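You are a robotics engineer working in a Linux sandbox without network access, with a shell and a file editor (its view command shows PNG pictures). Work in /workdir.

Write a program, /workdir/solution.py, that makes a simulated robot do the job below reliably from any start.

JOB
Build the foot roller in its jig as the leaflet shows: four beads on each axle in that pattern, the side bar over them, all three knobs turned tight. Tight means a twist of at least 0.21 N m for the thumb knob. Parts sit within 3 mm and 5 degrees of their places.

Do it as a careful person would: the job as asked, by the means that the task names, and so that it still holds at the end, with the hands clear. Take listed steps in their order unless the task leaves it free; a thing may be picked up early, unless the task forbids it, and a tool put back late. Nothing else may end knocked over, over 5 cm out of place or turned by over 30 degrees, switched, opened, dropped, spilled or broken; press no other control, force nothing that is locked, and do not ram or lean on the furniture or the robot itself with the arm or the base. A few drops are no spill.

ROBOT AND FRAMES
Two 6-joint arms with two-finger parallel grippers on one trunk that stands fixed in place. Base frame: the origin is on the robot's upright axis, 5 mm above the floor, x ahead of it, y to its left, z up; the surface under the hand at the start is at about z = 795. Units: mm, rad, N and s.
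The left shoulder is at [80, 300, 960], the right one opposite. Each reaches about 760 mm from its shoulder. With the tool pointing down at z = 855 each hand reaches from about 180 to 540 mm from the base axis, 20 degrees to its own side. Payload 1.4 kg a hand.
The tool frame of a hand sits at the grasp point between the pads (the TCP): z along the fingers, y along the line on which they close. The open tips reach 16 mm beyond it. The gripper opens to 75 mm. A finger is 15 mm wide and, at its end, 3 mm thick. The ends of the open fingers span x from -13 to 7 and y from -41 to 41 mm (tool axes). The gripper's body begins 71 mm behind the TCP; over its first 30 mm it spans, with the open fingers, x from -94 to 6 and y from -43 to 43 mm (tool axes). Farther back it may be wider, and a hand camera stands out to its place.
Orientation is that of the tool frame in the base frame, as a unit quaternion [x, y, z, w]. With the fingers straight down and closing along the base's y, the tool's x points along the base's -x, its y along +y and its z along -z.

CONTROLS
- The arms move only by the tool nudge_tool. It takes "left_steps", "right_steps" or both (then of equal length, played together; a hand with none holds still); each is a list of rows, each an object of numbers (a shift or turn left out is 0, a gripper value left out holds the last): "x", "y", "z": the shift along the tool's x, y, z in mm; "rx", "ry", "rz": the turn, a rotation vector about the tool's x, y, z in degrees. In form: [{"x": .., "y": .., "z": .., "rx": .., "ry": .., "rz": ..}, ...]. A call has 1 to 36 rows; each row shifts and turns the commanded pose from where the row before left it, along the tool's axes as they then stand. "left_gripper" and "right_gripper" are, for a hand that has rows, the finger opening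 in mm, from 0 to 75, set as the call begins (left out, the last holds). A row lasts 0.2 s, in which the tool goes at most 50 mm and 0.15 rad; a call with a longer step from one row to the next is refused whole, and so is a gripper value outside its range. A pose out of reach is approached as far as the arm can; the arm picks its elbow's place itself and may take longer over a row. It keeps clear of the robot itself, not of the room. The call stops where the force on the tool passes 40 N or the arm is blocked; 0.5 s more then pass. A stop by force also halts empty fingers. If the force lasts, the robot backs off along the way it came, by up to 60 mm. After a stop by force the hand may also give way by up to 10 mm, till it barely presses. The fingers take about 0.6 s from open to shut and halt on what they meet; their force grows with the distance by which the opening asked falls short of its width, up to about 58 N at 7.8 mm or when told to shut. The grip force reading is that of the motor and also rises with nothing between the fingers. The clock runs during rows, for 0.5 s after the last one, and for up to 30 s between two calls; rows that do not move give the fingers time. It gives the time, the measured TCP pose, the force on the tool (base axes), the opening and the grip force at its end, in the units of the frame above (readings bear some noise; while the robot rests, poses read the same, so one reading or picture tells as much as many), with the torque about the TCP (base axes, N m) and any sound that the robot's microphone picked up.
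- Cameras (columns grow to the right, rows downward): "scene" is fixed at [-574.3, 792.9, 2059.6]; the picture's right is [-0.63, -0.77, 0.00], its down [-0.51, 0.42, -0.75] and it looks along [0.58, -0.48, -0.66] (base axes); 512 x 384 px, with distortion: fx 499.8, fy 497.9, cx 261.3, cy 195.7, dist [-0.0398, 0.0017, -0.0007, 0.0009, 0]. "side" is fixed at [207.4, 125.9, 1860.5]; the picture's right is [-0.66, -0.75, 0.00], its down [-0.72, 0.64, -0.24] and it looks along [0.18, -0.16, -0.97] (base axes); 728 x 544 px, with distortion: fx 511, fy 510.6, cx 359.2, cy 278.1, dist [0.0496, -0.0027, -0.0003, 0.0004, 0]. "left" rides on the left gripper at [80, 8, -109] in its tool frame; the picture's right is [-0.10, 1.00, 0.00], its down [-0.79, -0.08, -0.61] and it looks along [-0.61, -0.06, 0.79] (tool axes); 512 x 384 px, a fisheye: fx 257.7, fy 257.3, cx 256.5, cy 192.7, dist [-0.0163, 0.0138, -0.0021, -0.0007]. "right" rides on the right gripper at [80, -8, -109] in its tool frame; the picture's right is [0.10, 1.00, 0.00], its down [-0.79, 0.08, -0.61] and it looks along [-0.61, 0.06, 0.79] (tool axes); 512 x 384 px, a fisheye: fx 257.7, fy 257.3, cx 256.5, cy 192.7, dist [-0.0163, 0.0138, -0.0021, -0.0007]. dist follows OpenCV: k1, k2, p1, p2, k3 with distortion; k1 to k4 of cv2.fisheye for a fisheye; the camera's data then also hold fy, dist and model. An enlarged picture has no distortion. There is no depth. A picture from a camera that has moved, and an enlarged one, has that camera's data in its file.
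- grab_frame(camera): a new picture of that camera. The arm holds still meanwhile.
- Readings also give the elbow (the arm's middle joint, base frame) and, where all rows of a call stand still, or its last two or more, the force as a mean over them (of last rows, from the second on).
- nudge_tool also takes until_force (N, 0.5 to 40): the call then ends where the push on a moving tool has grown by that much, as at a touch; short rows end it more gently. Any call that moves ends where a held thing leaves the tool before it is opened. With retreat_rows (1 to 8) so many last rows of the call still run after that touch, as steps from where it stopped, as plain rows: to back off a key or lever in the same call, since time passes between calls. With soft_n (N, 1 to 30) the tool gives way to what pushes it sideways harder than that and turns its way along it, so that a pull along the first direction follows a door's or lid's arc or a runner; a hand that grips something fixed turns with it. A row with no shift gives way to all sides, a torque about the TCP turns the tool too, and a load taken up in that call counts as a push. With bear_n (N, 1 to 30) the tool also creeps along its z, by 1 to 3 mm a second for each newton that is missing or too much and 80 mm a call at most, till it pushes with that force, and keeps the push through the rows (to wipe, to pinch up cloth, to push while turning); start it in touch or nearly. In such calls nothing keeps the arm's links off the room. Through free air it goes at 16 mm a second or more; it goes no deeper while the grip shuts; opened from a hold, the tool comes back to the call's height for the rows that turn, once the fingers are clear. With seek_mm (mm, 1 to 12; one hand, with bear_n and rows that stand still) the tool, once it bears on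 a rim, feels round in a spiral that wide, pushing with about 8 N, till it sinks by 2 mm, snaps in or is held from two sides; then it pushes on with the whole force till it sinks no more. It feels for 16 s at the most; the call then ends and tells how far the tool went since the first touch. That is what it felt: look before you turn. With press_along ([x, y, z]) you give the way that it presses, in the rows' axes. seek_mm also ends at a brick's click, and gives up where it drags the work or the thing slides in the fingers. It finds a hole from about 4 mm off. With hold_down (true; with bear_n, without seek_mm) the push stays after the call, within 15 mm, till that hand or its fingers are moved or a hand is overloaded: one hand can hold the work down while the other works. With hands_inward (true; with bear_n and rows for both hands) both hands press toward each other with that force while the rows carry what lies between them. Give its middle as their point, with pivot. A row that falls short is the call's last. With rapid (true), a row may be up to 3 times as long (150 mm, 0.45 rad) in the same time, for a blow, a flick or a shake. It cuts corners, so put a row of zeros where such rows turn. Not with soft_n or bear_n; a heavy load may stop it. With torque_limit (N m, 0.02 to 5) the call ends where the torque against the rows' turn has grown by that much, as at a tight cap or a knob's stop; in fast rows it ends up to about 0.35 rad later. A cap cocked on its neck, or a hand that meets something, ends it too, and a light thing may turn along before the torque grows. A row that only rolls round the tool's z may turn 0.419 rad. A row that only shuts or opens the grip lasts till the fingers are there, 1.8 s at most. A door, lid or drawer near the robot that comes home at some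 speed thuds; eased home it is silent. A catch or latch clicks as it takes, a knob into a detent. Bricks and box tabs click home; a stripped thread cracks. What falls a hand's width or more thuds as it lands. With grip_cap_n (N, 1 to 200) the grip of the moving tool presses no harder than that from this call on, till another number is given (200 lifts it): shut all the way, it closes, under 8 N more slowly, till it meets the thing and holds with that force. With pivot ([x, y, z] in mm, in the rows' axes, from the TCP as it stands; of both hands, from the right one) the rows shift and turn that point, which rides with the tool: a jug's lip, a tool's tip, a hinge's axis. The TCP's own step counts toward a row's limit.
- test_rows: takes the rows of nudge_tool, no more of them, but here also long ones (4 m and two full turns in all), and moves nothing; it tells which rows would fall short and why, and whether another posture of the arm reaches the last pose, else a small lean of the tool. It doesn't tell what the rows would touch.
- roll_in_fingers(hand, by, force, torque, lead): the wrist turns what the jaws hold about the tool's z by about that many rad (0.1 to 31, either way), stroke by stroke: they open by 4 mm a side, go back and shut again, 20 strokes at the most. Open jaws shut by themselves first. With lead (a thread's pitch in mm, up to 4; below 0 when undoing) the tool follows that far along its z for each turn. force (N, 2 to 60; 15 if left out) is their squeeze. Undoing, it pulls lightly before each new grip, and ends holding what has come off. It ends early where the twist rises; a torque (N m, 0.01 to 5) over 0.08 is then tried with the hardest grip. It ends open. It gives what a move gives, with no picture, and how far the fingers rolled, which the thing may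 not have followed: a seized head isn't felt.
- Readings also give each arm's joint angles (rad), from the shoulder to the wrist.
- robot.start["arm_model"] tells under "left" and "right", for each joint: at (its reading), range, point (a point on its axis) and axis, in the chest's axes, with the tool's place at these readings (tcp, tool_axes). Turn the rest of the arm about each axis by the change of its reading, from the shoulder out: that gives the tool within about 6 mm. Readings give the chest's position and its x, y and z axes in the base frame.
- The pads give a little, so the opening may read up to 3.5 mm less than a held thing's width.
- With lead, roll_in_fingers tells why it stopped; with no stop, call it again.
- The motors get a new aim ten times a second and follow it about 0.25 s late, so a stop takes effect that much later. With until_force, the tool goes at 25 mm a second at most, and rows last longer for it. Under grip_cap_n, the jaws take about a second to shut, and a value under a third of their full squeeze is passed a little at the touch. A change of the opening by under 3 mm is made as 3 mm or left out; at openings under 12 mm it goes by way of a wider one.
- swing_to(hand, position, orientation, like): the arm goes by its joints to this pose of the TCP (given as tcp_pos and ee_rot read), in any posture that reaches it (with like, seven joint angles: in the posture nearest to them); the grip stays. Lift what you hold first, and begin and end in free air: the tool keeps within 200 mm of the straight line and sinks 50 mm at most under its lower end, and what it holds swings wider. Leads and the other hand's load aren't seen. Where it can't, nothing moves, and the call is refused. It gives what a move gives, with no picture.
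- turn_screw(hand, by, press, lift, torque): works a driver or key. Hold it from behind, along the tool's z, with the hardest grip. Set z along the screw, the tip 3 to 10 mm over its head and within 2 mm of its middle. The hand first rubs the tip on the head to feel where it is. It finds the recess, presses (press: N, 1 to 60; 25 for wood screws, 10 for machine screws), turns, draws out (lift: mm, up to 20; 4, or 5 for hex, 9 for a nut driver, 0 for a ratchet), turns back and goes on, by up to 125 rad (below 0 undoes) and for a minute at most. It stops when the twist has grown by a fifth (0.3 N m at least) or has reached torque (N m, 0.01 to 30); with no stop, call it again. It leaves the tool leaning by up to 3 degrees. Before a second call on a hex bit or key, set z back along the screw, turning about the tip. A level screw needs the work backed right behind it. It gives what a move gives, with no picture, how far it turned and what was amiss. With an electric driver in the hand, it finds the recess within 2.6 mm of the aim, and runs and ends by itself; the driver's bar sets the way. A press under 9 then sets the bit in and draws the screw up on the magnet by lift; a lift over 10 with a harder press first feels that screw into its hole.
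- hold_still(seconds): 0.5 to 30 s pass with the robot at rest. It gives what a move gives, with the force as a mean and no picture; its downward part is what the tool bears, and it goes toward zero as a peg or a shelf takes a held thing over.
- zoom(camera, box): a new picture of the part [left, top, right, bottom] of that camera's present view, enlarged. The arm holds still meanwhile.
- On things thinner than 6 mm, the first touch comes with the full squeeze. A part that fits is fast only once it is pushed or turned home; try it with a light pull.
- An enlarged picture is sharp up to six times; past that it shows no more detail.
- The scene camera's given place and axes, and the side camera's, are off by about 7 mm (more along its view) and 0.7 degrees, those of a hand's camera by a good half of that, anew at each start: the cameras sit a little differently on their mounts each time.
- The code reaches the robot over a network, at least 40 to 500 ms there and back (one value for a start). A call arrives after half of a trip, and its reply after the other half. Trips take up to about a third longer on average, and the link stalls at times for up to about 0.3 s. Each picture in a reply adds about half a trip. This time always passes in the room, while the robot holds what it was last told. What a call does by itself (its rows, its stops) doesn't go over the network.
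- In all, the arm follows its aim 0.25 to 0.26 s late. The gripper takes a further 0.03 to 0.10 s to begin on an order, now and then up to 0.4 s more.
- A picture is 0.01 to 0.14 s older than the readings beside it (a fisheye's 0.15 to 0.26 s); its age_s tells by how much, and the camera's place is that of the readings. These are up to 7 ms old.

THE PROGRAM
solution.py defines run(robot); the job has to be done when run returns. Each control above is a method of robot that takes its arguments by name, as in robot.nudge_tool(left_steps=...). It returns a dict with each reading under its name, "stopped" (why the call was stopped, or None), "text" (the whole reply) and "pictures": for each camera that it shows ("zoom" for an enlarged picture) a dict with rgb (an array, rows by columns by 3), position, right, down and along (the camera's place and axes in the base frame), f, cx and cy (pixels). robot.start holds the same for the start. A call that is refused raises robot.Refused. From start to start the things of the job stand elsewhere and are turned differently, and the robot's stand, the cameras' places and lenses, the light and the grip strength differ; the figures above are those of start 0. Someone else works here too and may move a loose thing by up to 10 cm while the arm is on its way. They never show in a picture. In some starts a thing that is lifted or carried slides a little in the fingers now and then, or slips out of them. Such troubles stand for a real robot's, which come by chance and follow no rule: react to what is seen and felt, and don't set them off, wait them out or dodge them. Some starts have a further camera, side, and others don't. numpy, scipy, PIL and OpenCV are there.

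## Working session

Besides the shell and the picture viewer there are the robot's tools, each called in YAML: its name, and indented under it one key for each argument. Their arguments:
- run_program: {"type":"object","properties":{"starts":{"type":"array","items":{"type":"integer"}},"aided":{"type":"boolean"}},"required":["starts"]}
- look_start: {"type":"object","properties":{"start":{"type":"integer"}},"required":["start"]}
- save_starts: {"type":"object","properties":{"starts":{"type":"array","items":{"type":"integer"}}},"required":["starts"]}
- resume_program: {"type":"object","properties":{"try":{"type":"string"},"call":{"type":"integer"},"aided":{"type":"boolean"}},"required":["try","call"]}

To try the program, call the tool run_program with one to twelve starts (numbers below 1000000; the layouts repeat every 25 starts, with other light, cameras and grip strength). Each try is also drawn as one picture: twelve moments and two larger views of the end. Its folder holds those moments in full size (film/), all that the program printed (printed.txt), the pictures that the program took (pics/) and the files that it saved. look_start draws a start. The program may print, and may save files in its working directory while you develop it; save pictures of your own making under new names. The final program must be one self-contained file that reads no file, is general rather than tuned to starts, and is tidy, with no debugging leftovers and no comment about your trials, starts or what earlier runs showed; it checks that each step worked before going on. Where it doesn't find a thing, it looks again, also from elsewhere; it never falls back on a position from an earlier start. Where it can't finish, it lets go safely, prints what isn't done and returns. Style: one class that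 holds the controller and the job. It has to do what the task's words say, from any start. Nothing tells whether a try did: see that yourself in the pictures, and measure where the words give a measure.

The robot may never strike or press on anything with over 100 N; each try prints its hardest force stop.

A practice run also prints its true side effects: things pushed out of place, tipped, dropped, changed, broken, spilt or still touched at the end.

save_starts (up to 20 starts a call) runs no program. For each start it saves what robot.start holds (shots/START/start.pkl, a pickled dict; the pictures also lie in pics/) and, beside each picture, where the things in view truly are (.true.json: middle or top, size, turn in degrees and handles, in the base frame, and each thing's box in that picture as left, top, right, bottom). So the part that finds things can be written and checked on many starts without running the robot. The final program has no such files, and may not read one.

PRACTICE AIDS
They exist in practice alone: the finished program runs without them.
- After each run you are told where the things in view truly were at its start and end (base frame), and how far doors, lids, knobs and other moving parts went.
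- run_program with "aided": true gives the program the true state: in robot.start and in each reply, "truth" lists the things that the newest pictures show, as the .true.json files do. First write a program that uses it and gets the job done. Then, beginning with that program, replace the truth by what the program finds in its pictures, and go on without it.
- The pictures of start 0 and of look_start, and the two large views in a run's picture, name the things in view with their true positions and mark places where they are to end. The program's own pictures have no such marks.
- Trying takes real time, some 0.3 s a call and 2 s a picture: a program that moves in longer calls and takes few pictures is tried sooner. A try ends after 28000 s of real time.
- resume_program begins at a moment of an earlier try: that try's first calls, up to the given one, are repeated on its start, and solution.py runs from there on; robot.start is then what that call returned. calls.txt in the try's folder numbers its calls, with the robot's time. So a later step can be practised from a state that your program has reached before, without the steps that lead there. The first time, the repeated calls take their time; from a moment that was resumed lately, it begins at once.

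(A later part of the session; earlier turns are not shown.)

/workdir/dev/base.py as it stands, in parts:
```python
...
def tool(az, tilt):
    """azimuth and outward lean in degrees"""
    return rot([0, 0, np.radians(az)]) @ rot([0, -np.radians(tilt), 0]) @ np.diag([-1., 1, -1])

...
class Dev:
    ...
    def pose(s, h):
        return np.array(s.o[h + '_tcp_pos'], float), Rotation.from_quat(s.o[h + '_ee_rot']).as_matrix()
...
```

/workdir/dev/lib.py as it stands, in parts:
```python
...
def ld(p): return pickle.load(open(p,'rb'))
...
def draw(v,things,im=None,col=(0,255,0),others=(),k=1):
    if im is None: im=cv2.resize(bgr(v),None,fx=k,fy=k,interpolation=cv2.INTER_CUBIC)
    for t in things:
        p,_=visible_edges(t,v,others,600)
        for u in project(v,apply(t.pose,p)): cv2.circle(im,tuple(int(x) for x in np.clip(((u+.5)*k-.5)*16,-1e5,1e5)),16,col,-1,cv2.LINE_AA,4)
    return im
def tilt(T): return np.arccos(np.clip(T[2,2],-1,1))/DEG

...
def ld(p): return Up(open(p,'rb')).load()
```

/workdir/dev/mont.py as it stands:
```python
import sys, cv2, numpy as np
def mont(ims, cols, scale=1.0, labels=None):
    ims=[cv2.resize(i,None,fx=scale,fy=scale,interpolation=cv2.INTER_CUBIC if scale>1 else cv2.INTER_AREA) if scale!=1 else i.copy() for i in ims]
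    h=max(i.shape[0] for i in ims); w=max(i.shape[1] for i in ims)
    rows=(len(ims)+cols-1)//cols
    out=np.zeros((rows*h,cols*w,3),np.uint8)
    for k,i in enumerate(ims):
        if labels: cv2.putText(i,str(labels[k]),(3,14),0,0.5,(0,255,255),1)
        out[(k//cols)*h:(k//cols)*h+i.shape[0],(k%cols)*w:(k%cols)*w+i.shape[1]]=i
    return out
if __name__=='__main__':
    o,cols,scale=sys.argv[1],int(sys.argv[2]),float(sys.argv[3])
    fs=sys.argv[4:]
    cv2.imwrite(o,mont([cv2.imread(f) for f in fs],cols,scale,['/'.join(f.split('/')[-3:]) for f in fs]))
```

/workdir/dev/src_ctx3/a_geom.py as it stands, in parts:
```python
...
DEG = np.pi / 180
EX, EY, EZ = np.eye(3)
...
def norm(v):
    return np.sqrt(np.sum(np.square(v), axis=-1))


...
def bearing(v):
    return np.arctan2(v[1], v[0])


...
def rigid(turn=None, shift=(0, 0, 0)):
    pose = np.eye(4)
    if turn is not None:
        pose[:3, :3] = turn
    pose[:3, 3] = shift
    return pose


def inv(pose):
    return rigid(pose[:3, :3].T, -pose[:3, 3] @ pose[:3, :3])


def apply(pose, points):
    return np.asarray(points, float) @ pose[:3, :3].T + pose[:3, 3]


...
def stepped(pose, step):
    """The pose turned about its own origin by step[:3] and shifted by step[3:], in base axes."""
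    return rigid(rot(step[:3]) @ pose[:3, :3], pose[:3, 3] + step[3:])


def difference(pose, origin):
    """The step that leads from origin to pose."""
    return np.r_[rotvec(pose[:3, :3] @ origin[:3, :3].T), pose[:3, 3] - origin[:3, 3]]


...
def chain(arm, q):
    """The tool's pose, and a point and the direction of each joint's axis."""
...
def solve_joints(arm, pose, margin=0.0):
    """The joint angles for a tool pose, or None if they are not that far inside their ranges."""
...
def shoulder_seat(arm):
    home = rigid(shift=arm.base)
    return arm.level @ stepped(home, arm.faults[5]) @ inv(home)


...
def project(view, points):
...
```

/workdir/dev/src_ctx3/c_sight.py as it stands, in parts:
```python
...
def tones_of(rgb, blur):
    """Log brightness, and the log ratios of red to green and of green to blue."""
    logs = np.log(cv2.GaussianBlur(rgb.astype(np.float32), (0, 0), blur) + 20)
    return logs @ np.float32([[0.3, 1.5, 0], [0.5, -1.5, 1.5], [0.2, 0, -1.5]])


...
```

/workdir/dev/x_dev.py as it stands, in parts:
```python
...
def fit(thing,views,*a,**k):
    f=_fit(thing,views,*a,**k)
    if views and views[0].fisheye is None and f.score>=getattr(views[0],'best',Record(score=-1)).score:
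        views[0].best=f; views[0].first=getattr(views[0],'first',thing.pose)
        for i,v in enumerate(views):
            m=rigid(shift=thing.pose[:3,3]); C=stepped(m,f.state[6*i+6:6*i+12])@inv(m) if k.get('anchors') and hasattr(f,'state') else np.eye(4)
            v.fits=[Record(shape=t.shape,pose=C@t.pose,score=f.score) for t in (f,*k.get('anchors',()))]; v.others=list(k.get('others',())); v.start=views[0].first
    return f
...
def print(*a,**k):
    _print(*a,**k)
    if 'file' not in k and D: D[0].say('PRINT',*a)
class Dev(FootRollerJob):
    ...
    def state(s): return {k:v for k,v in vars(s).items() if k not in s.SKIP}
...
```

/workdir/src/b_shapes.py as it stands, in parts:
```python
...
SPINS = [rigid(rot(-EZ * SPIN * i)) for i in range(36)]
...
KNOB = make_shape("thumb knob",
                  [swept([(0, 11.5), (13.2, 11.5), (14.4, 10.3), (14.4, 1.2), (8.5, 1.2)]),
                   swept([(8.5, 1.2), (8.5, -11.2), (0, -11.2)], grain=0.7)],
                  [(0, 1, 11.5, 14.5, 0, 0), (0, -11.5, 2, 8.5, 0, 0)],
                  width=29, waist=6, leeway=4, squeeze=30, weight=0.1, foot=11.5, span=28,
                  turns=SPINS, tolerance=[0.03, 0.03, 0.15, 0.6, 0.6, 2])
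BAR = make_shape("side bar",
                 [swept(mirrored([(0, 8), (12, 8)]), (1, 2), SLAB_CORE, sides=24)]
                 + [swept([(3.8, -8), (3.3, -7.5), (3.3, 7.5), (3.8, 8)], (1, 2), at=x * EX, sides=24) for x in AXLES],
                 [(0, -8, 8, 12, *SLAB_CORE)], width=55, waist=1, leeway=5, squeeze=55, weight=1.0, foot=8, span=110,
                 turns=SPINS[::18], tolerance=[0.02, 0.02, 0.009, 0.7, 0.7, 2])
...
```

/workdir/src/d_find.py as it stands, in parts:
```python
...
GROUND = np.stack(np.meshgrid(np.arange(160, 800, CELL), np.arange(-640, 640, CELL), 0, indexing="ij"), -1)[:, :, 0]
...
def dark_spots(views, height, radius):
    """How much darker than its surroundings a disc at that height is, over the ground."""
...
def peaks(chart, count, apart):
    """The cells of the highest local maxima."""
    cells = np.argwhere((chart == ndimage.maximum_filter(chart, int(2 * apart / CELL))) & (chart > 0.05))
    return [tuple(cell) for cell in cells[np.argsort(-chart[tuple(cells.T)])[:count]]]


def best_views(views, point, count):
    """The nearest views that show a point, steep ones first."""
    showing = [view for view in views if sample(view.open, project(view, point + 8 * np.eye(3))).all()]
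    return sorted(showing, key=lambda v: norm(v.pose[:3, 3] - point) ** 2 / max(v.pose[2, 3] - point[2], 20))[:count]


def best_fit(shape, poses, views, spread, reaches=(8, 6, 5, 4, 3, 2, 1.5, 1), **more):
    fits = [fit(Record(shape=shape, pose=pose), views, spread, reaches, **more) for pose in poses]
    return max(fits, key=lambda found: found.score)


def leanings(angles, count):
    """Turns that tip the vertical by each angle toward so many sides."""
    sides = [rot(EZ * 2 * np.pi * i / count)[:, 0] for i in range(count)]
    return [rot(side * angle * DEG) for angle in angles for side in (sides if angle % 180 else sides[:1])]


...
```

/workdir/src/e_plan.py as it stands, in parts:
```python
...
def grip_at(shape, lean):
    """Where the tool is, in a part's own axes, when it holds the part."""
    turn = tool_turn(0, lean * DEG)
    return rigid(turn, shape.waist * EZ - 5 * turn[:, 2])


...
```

View /workdir/v/a.png

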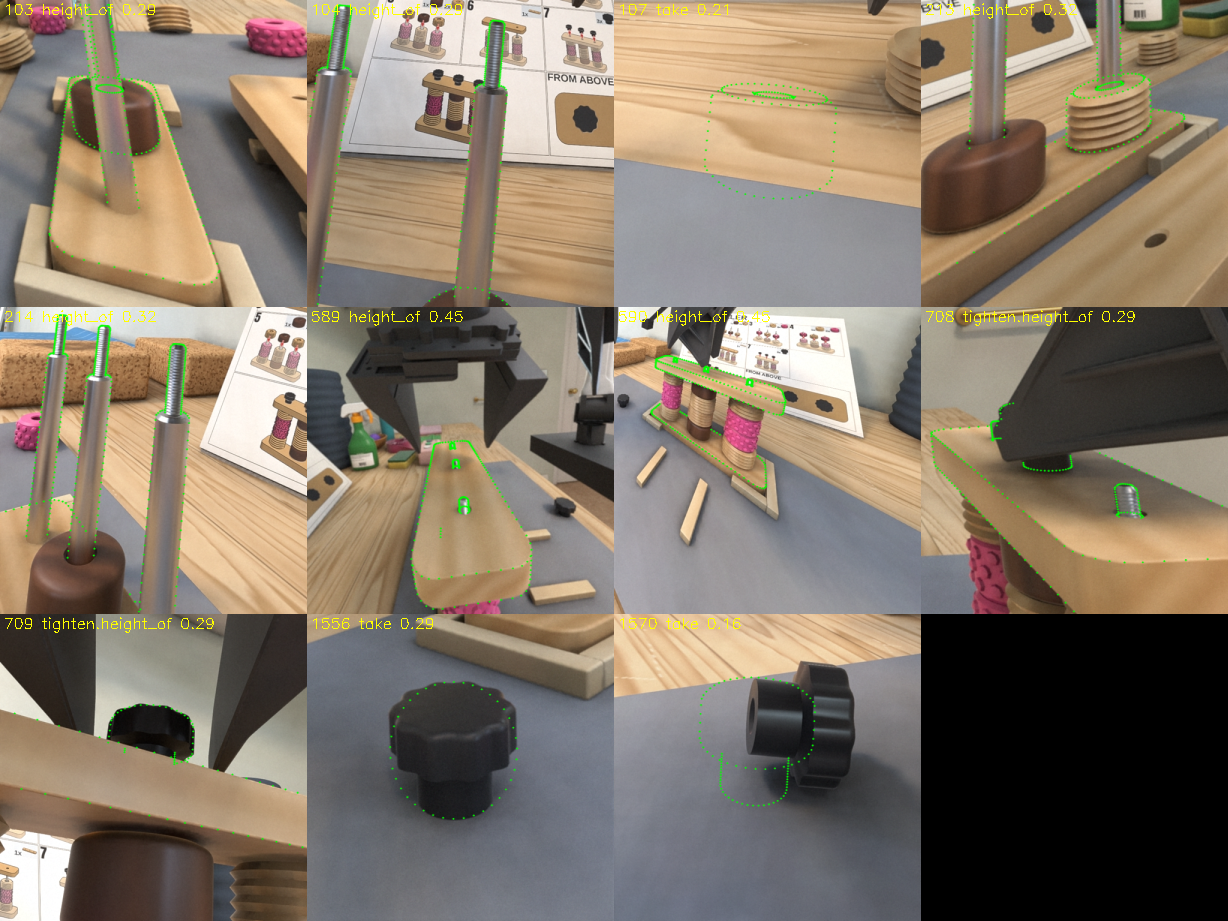

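```bash
cd /workdir/dev && cat > t19.py <<'EOF'
from lib import *
import json
for s in (3,5,15,18,20,23):
    arms,Fp,mat,T=ld(f'w{s}.pkl')
    print(s,'frame',Fp[:3,3].round(),round(bearing(Fp[:3,0])/DEG),len(T),[(n[0],*p[:3,3].round().astype(int).tolist(),round(tilt(p)),round(bearing(p[:3,2])/DEG)) for n,p in T if n=='thumb knob' or (s==18 and n[0]=='g')])
print()
for s in range(25):
    T={}
    for f in glob.glob(f'../shots/{s}/pics/*.true.json'):
        for t in json.load(open(f))['things']: T[tuple(t['centre'])]=t
    T=list(T.values())
    r=lambda t: min(norm(np.array(t['centre'][:2])-[80,y]) for y in (300,-300))
    print(s,'knobs',[(*map(int,t['centre'][:2]),t['tilt']) for t in T if 'thumb' in t['name']],'bar',[(*map(int,t['centre'][:2]),int(t['yaw'])) for t in T if 'bar' in t['name']],'far',[(t['name'][0],*map(int,t['centre'][:2])) for t in T if r(t)>560 or r(t)<170])
EOF
python3 t19.py; grep -n "w{s}\|w%d" *.py | head -3
```

```text
3 frame [469. -58.  24.] 90 16 [('t', 541, 49, 20, 0, 0), ('t', 260, 104, 11, 0, 0), ('t', 399, -191, 20, 0, 0)]
5 frame [550. -46.  24.] 90 16 [('t', 345, -4, 11, 0, 0), ('t', 345, 109, 12, 0, 0), ('t', 492, -267, 20, 0, 0)]
15 frame [438. -69.  24.] 89 16 [('t', 237, 91, 12, 0, 0), ('t', 362, -221, 21, 0, 0), ('t', 233, -135, 12, 0, 0)]
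18 frame [445. -89.  24.] 89 16 [('g', 350, -294, 22, 0, 0), ('g', 275, 63, 22, 0, 0), ('g', 279, -361, 22, 0, 0), ('g', 234, 144, 13, 0, 0), ('g', 241, -221, 20, 0, 0), ('g', 284, 235, 13, 0, 0), ('t', 277, -20, 21, 0, 0), ('t', 276, -86, 21, 0, 0), ('t', 236, -163, 12, 0, 0)]
20 frame [ 492. -110.   24.] 89 16 [('t', 289, 66, 11, 0, 0), ('t', 327, -222, 20, 0, 0), ('t', 288, -141, 13, 0, 0)]
23 frame [573. -34.  24.] 94 16 [('t', 401, 21, 20, 0, 0), ('t', 383, -26, 20, 0, 0), ('t', 472, 152, 20, 0, 0)]

0 knobs [(284, -105, 0), (418, 133, 0), (281, 80, 0)] bar [(368, -35, -88)] far []
1 knobs [(256, 48, 65), (278, -118, 0), (304, 132, 0)] bar [(370, -27, -89)] far []
2 knobs [(308, -34, 0), (542, 92, 0), (330, -305, 0)] bar [(374, -101, -84)] far []
3 knobs [(546, 49, 0), (265, 104, 0), (405, -191, 0)] bar [(378, -58, -90)] far []
4 knobs [(326, 55, 0), (333, -34, 0), (301, -196, 0)] bar [(413, -49, 85)] far []
5 knobs [(347, -7, 0), (347, 106, 64), (495, -270, 0)] bar [(455, -47, -90)] far [('k', 637, 105)]
6 knobs [(313, 1, 0), (422, 75, 0), (368, 27, 0)] bar [(371, -107, -92)] far []
7 knobs [(354, -290, 0), (460, 23, 0), (411, 42, 0)] bar [(426, -113, -94)] far [('k', 619, 30)]
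8 knobs [(501, 78, 0), (409, -142, 0), (224, -174, 95)] bar [(338, -14, -90)] far [('k', 225, -243)]
9 knobs [(363, 128, 0), (292, 71, 64), (328, -37, 0)] bar [(397, -53, -95)] far [('k', 588, -11)]
10 knobs [(335, -21, 0), (536, 174, 0), (325, -135, 0)] bar [(420, 12, -91)] far []
11 knobs [(313, 72, 0), (338, 160, 0), (361, 89, 0)] bar [(422, -19, -89)] far [('g', 609, 36)]
12 knobs [(363, 43, 0), (398, 155, 0), (548, -171, 0)] bar [(457, 12, -93)] far [('k', 636, 151), ('k', 630, -148)]
13 knobs [(250, -124, 0), (376, -166, 0), (284, 146, 0)] bar [(357, -38, -87)] far []
14 knobs [(228, 35, 0), (268, -55, 0), (333, -278, 0)] bar [(340, -53, -89)] far []
15 knobs [(245, 92, 0), (369, -220, 0), (240, -134, 0)] bar [(349, -68, -91)] far [('g', 233, -229)]
16 knobs [(361, -95, 0), (331, -193, 0), (603, -242, 0)] bar [(424, -146, -95)] far [('k', 601, 58), ('k', 584, -13)]
17 knobs [(336, -207, 0), (439, 93, 0), (317, -46, 0)] bar [(389, -79, -93)] far []
18 knobs [(276, -18, 0), (275, -84, 0), (236, -161, 0)] bar [(347, -85, -91)] far []
19 knobs [(299, -80, 0), (291, -145, 0), (332, -294, 0)] bar [(363, -153, -96)] far []
20 knobs [(298, 63, 0), (335, -225, 0), (296, -144, 65)] bar [(404, -113, -91)] far [('k', 588, -17)]
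21 knobs [(337, 51, 0), (487, -202, 0), (289, -73, 0)] bar [(403, -21, -95)] far []
22 knobs [(252, 234, 0), (398, -76, 0), (292, 63, 0)] bar [(377, 59, -93)] far []
23 knobs [(404, 20, 0), (386, -27, 0), (475, 150, 0)] bar [(442, -131, -2)] far [('k', 647, 232), ('k', 679, -180), ('k', 650, 138)]
24 knobs [(395, 63, 0), (268, -77, 0), (307, -278, 0)] bar [(339, -76, -89)] far []
t11.py:7:    pickle.dump((arms,F.pose,mat,[(t.shape.name,t.pose) for t in T]),open(f'/workdir/dev/w{s}.pkl','wb'))
t12.py:5:    arms,Fp,mat,T=ld(f'w{s}.pkl'); F=Record(shape=FRAME,pose=Fp); T=[Record(shape=N[n],pose=p) for n,p in T]
t19.py:4:    arms,Fp,mat,T=ld(f'w{s}.pkl')
```

```bash
cd /workdir/dev && cat > t20.py <<'EOF'
from lib import *
for s in (5,12,23):
    arms,Fp,mat,T=ld(f'w{s}.pkl')
    for a in arms:
      for lean in (50,55,60,65):
        for h in (0,33):
            goal=Fp@rigid(shift=(0,0,114+h))@(SPINS[18] if a.side>0 else SPINS[0]); tool=inv(shoulder_seat(a))@goal@grip_at(BAR,lean)
            q=solve_joints(a,tool); print(s,a.name,lean,h,q,'elb %.2f'%(q[2]-a.bend),'short %.0f'%norm(chain(a,q)[0][:3,3]-tool[:3,3]),end=' | ')
        print()
EOF
python3 t20.py
```

```text
5 left 50 0 [-0.47  1.21  0.24  1.21  0.76  0.91] elb 0.00 short 6 | 5 left 50 33 [-0.47  1.15  0.24  1.27  0.76  0.91] elb 0.00 short 19 | 
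5 left 55 0 [-0.45  1.06  0.57  0.97  0.84  0.88] elb 0.33 short 0 | 5 left 55 33 [-0.45  1.16  0.24  1.19  0.84  0.88] elb 0.00 short 6 | 
5 left 60 0 [-0.43  0.97  0.8   0.76  0.92  0.83] elb 0.56 short 0 | 5 left 60 33 [-0.43  1.01  0.6   0.92  0.92  0.83] elb 0.36 short 0 | 
5 left 65 0 [-0.41  0.91  0.97  0.56  0.99  0.77] elb 0.73 short 0 | 5 left 65 33 [-0.41  0.91  0.83  0.7   0.99  0.77] elb 0.59 short 0 | 
5 right 50 0 [ 0.3   1.1   0.43  1.28 -0.82 -1.12] elb 0.19 short 0 | 5 right 50 33 [ 0.3   1.14  0.24  1.43 -0.82 -1.12] elb 0.00 short 11 | 
5 right 55 0 [ 0.28  1.    0.66  1.11 -0.91 -1.11] elb 0.42 short 0 | 5 right 55 33 [ 0.28  1.15  0.24  1.38 -0.91 -1.11] elb 0.00 short 1 | 
5 right 60 0 [ 0.25  0.95  0.81  0.97 -0.99 -1.08] elb 0.57 short 0 | 5 right 60 33 [ 0.25  0.98  0.61  1.13 -0.99 -1.08] elb 0.37 short 0 | 
5 right 65 0 [ 0.23  0.91  0.94  0.83 -1.08 -1.05] elb 0.70 short 0 | 5 right 65 33 [ 0.23  0.92  0.79  0.97 -1.08 -1.05] elb 0.55 short 0 | 
12 left 50 0 [-0.35  1.19  0.24  1.38  0.83  1.13] elb 0.00 short 20 | 12 left 50 33 [-0.35  1.13  0.24  1.44  0.83  1.13] elb 0.00 short 33 | 
12 left 55 0 [-0.33  1.2   0.24  1.33  0.92  1.11] elb 0.00 short 11 | 12 left 55 33 [-0.33  1.14  0.24  1.39  0.92  1.12] elb 0.00 short 24 | 
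12 left 60 0 [-0.31  1.22  0.24  1.28  1.    1.09] elb 0.00 short 1 | 12 left 60 33 [-0.31  1.16  0.24  1.33  1.    1.09] elb 0.00 short 13 | 
12 left 65 0 [-0.29  1.05  0.62  1.01  1.09  1.05] elb 0.38 short 0 | 12 left 65 33 [-0.29  1.18  0.24  1.26  1.09  1.05] elb 0.00 short 3 | 
12 right 50 0 [ 0.39  1.01  0.57  1.09 -0.76 -0.92] elb 0.33 short 0 | 12 right 50 33 [ 0.39  1.11  0.24  1.31 -0.76 -0.92] elb 0.00 short 7 | 
12 right 55 0 [ 0.37  0.92  0.8   0.9  -0.83 -0.89] elb 0.56 short 0 | 12 right 55 33 [ 0.37  0.97  0.55  1.08 -0.83 -0.89] elb 0.31 short 0 | 
12 right 60 0 [ 0.35  0.85  0.96  0.73 -0.91 -0.85] elb 0.72 short 0 | 12 right 60 33 [ 0.35  0.87  0.8   0.87 -0.91 -0.85] elb 0.56 short 0 | 
12 right 65 0 [ 0.33  0.81  1.1   0.56 -0.99 -0.8 ] elb 0.86 short 0 | 12 right 65 33 [ 0.33  0.81  0.97  0.68 -0.99 -0.79] elb 0.73 short 0 | 
23 left 50 0 [-0.43  1.22  0.24  1.17  0.75  0.87] elb 0.00 short 15 | 23 left 50 33 [-0.42  1.17  0.24  1.23  0.75  0.87] elb 0.00 short 27 | 
23 left 55 0 [-0.41  1.24  0.24  1.09  0.82  0.83] elb 0.00 short 1 | 23 left 55 33 [-0.41  1.18  0.24  1.15  0.82  0.83] elb 0.00 short 13 | 
23 left 60 0 [-0.39  1.04  0.68  0.77  0.9   0.78] elb 0.44 short 0 | 23 left 60 33 [-0.39  1.14  0.35  1.    0.9   0.78] elb 0.11 short 0 | 
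23 left 65 0 [-0.37  0.97  0.88  0.55  0.97  0.72] elb 0.64 short 0 | 23 left 65 33 [-0.37  0.98  0.73  0.69  0.97  0.72] elb 0.49 short 0 | 
23 right 50 0 [ 0.3   1.22  0.24  1.43 -0.84 -1.22] elb 0.00 short 31 | 23 right 50 33 [ 0.3   1.17  0.24  1.48 -0.84 -1.22] elb 0.00 short 44 | 
23 right 55 0 [ 0.28  1.24  0.24  1.39 -0.93 -1.22] elb 0.00 short 24 | 23 right 55 33 [ 0.28  1.18  0.24  1.44 -0.93 -1.22] elb 0.00 short 36 | 
23 right 60 0 [ 0.26  1.26  0.24  1.34 -1.02 -1.2 ] elb 0.00 short 16 | 23 right 60 33 [ 0.26  1.2   0.24  1.4  -1.02 -1.2 ] elb 0.00 short 28 | 
23 right 65 0 [ 0.24  1.27  0.24  1.29 -1.11 -1.18] elb 0.00 short 8 | 23 right 65 33 [ 0.24  1.22  0.24  1.35 -1.11 -1.18] elb 0.00 short 19 | 
```

```bash
cd /workdir/dev && cat >> lib.py <<'EOF'
def vw(run):
    return {v.call:v for v in ld(f'/workdir/runs/{run}/views.pkl')}
def toned(v):
    if not hasattr(v,'tones'): v.tones=tones_of(v.rgb,1.1 if v.fisheye is None else .6)
    return v
def ck(run,call):
    c=max(int(f.split('ck_')[1][:-4]) for f in glob.glob(f'/workdir/runs/{run}/ck_*.pkl') if int(f.split('ck_')[1][:-4])<=call); return Record(**ld(f'/workdir/runs/{run}/ck_{c}.pkl'))
def dd(a,b): x=difference(a,b); return '[%.1f %.1f %.1f | %.1f %.1f %.1f]'%(*(x[:3]/DEG),*x[3:])
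def drawfit(V,start,f,anchors,others=()):
    out=[]
    for i,v in enumerate(V):
        m=rigid(shift=start[:3,3]); C=stepped(m,f.state[6*i+6:6*i+12])@inv(m) if anchors else np.eye(4)
        T=[Record(shape=t.shape,pose=C@t.pose) for t in (f,*anchors)]
        out.append(np.ascontiguousarray(draw(v,T,others=T+[o for o in others if not any(o is a for a in anchors)])[::-1,::-1]))
    return out
EOF
cat > t21.py <<'EOF'
from lib import *
R='022_start0'; V=vw(R); S=ck(R,740); ims=[]
for c in (743,746,753,756,770,780,789):
    vs=[toned(V[c]),toned(V[c+1])]; t=Record(shape=KNOB,pose=V[c].start); out=[]
    for A in ([S.frame],[S.frame,S.built[12]],[S.frame]+S.built[12:]):
        f=fit(t,vs,[0.03,0.1,0.03,3,2,3],axes=vs[1].hands[1][0][:3,:3],others=S.built,anchors=A); out.append(apply(inv(S.frame.pose),f.pose[:3,3]))
    print(c,*out)
    if c in (743,753): ims+=drawfit(vs,t.pose,f,A,S.built)
cv2.imwrite('/workdir/v/a.png',mont(ims,4,.75))
EOF
python3 t21.py; ls -la ../runs/022_start0/*.pkl | tail -3
```

```text
743 [-59.83   0.18 145.46] [-56.63   0.48 145.14] [-56.9    0.44 145.1 ]
746 [-59.94  -1.11 141.26] [-55.32  -0.66 141.51] [-55.5   -0.7  141.52]
753 [-59.66  -0.34 144.86] [-55.99  -0.15 144.54] [-56.15  -0.17 144.53]
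756 [-58.62  -1.52 141.36] [-54.59  -1.32 141.58] [-54.81  -1.33 141.69]
770 [-60.59   0.1  145.01] [-56.62   0.37 145.2 ] [-56.99   0.33 145.16]
780 [-60.22  -0.75 144.92] [-56.19  -0.57 144.95] [-56.55  -0.62 144.95]
789 [-60.47  -0.65 144.62] [-56.63  -0.49 144.47] [-57.05  -0.53 144.46]
-rw-r--r-- 1 agent agent   1685771 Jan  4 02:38 ../runs/022_start0/ck_731.pkl
-rw-r--r-- 1 agent agent    387607 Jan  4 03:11 ../runs/022_start0/data.pkl
-rw-r--r-- 1 agent agent 676981754 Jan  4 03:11 ../runs/022_start0/views.pkl
```

View /workdir/v/a.png

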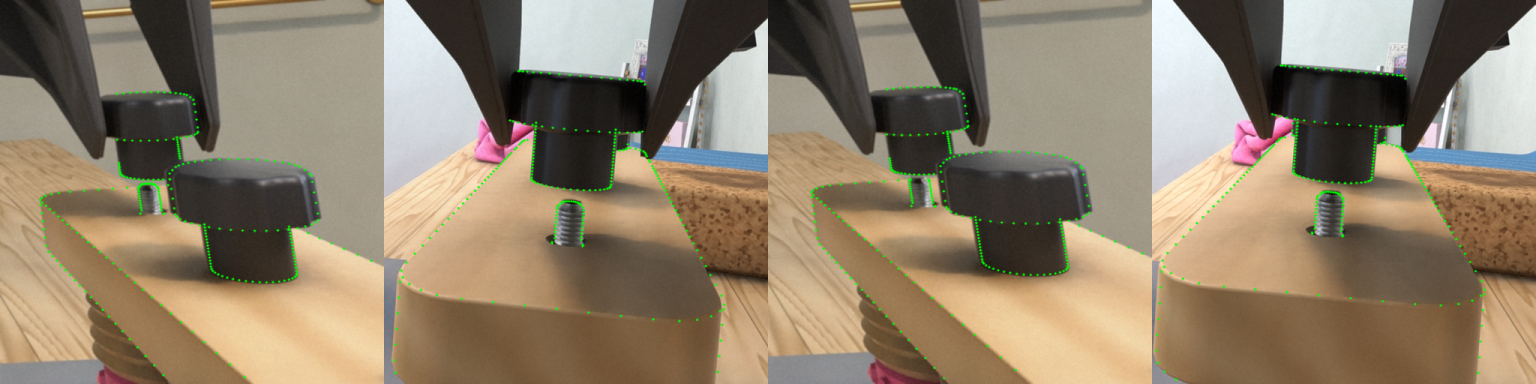

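```bash
cd /workdir && ls runs/022_start0/pics | sed -n '1,12p;200,204p'; ls runs/022_start0/pics | wc -l; du -sh runs/022_start0/pics; sed -n '740,746p' runs/022_start0/calls.txt | cut -c1-120; cd dev; cat > t22.py <<'EOF'
from lib import *
R='022_start0'; V=vw(R); S=ck(R,740)
im=cv2.imread(glob.glob(f'/workdir/runs/{R}/pics/743_*.png')[0]) if glob.glob(f'/workdir/runs/{R}/pics/743_*.png') else None
print(None if im is None else abs(im[:,:,::-1].astype(int)-V[743].rgb).max())
vs=[toned(v) for c,v in V.items() if 1480<c<1555 and v.tag=='tour']
p=np.array([400,129,20.5]); near=best_views(vs,p,6)
ch=np.maximum(dark_spots(vs, 12, 14), dark_spots(vs, 23, 14))
cell=min(peaks(ch*(S.mat>-170),14,12),key=lambda c:norm(GROUND[c]-p)); print(GROUND[cell])
F=[best_fit(KNOB,[rigid(turn, GROUND[cell] + 20 * EZ - 3 * turn[:, 2])],near,[0.5] * 3 + [6] * 3) for turn in leanings([0, 60, 110, 180], 6)]
print([(round(tilt(f.pose)),round(f.score,2)) for f in F])
u=best_fit(KNOB,[rigid(None,p)],near,[0.03] * 3 + [6] * 3); print(u.score,u.pose[:3,3],tilt(u.pose)); b=max(F,key=lambda f:f.score)
ims=[]
for f in (u,b):
  for v in near:
    x,y=(project(v,p)*5).astype(int); ims.append(draw(v,[f],k=5)[max(y-100,0):y+100,max(x-100,0):x+100][::-1,::-1].copy())
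cv2.imwrite('/workdir/v/a.png',mont(ims,6))
EOF
python3 t22.py
```

```text
000_left.json
000_left.png
000_right.json
000_right.png
000_scene.json
000_scene.png
000_side.json
000_side.png
004_left.json
004_left.png
007_left.json
007_left.png
1133_zoom.png
1134_zoom.json
1134_zoom.png
1136_zoom.json
1136_zoom.png
1430
239M	runs/022_start0/pics
740 1460.9 s nudge_tool
741 1468.2 s nudge_tool
742 1469.1 s swing_to
743 1469.2 s zoom
744 1469.4 s zoom
745 1472.4 s nudge_tool
746 1472.5 s zoom
None
[406. 132.   0.]
[(6, np.float64(0.66)), (75, np.float64(0.25)), (77, np.float64(0.31)), (76, np.float64(0.34)), (53, np.float64(0.63)), (61, np.float64(0.67)), (51, np.float64(0.56)), (141, np.float64(0.44)), (120, np.float64(0.42)), (147, np.float64(0.47)), (95, np.float64(0.34)), (62, np.float64(0.67)), (132, np.float64(0.32)), (160, np.float64(0.43))]
0.6506656838632512 [403.28 131.64  16.92] 1.2595007191786032
```

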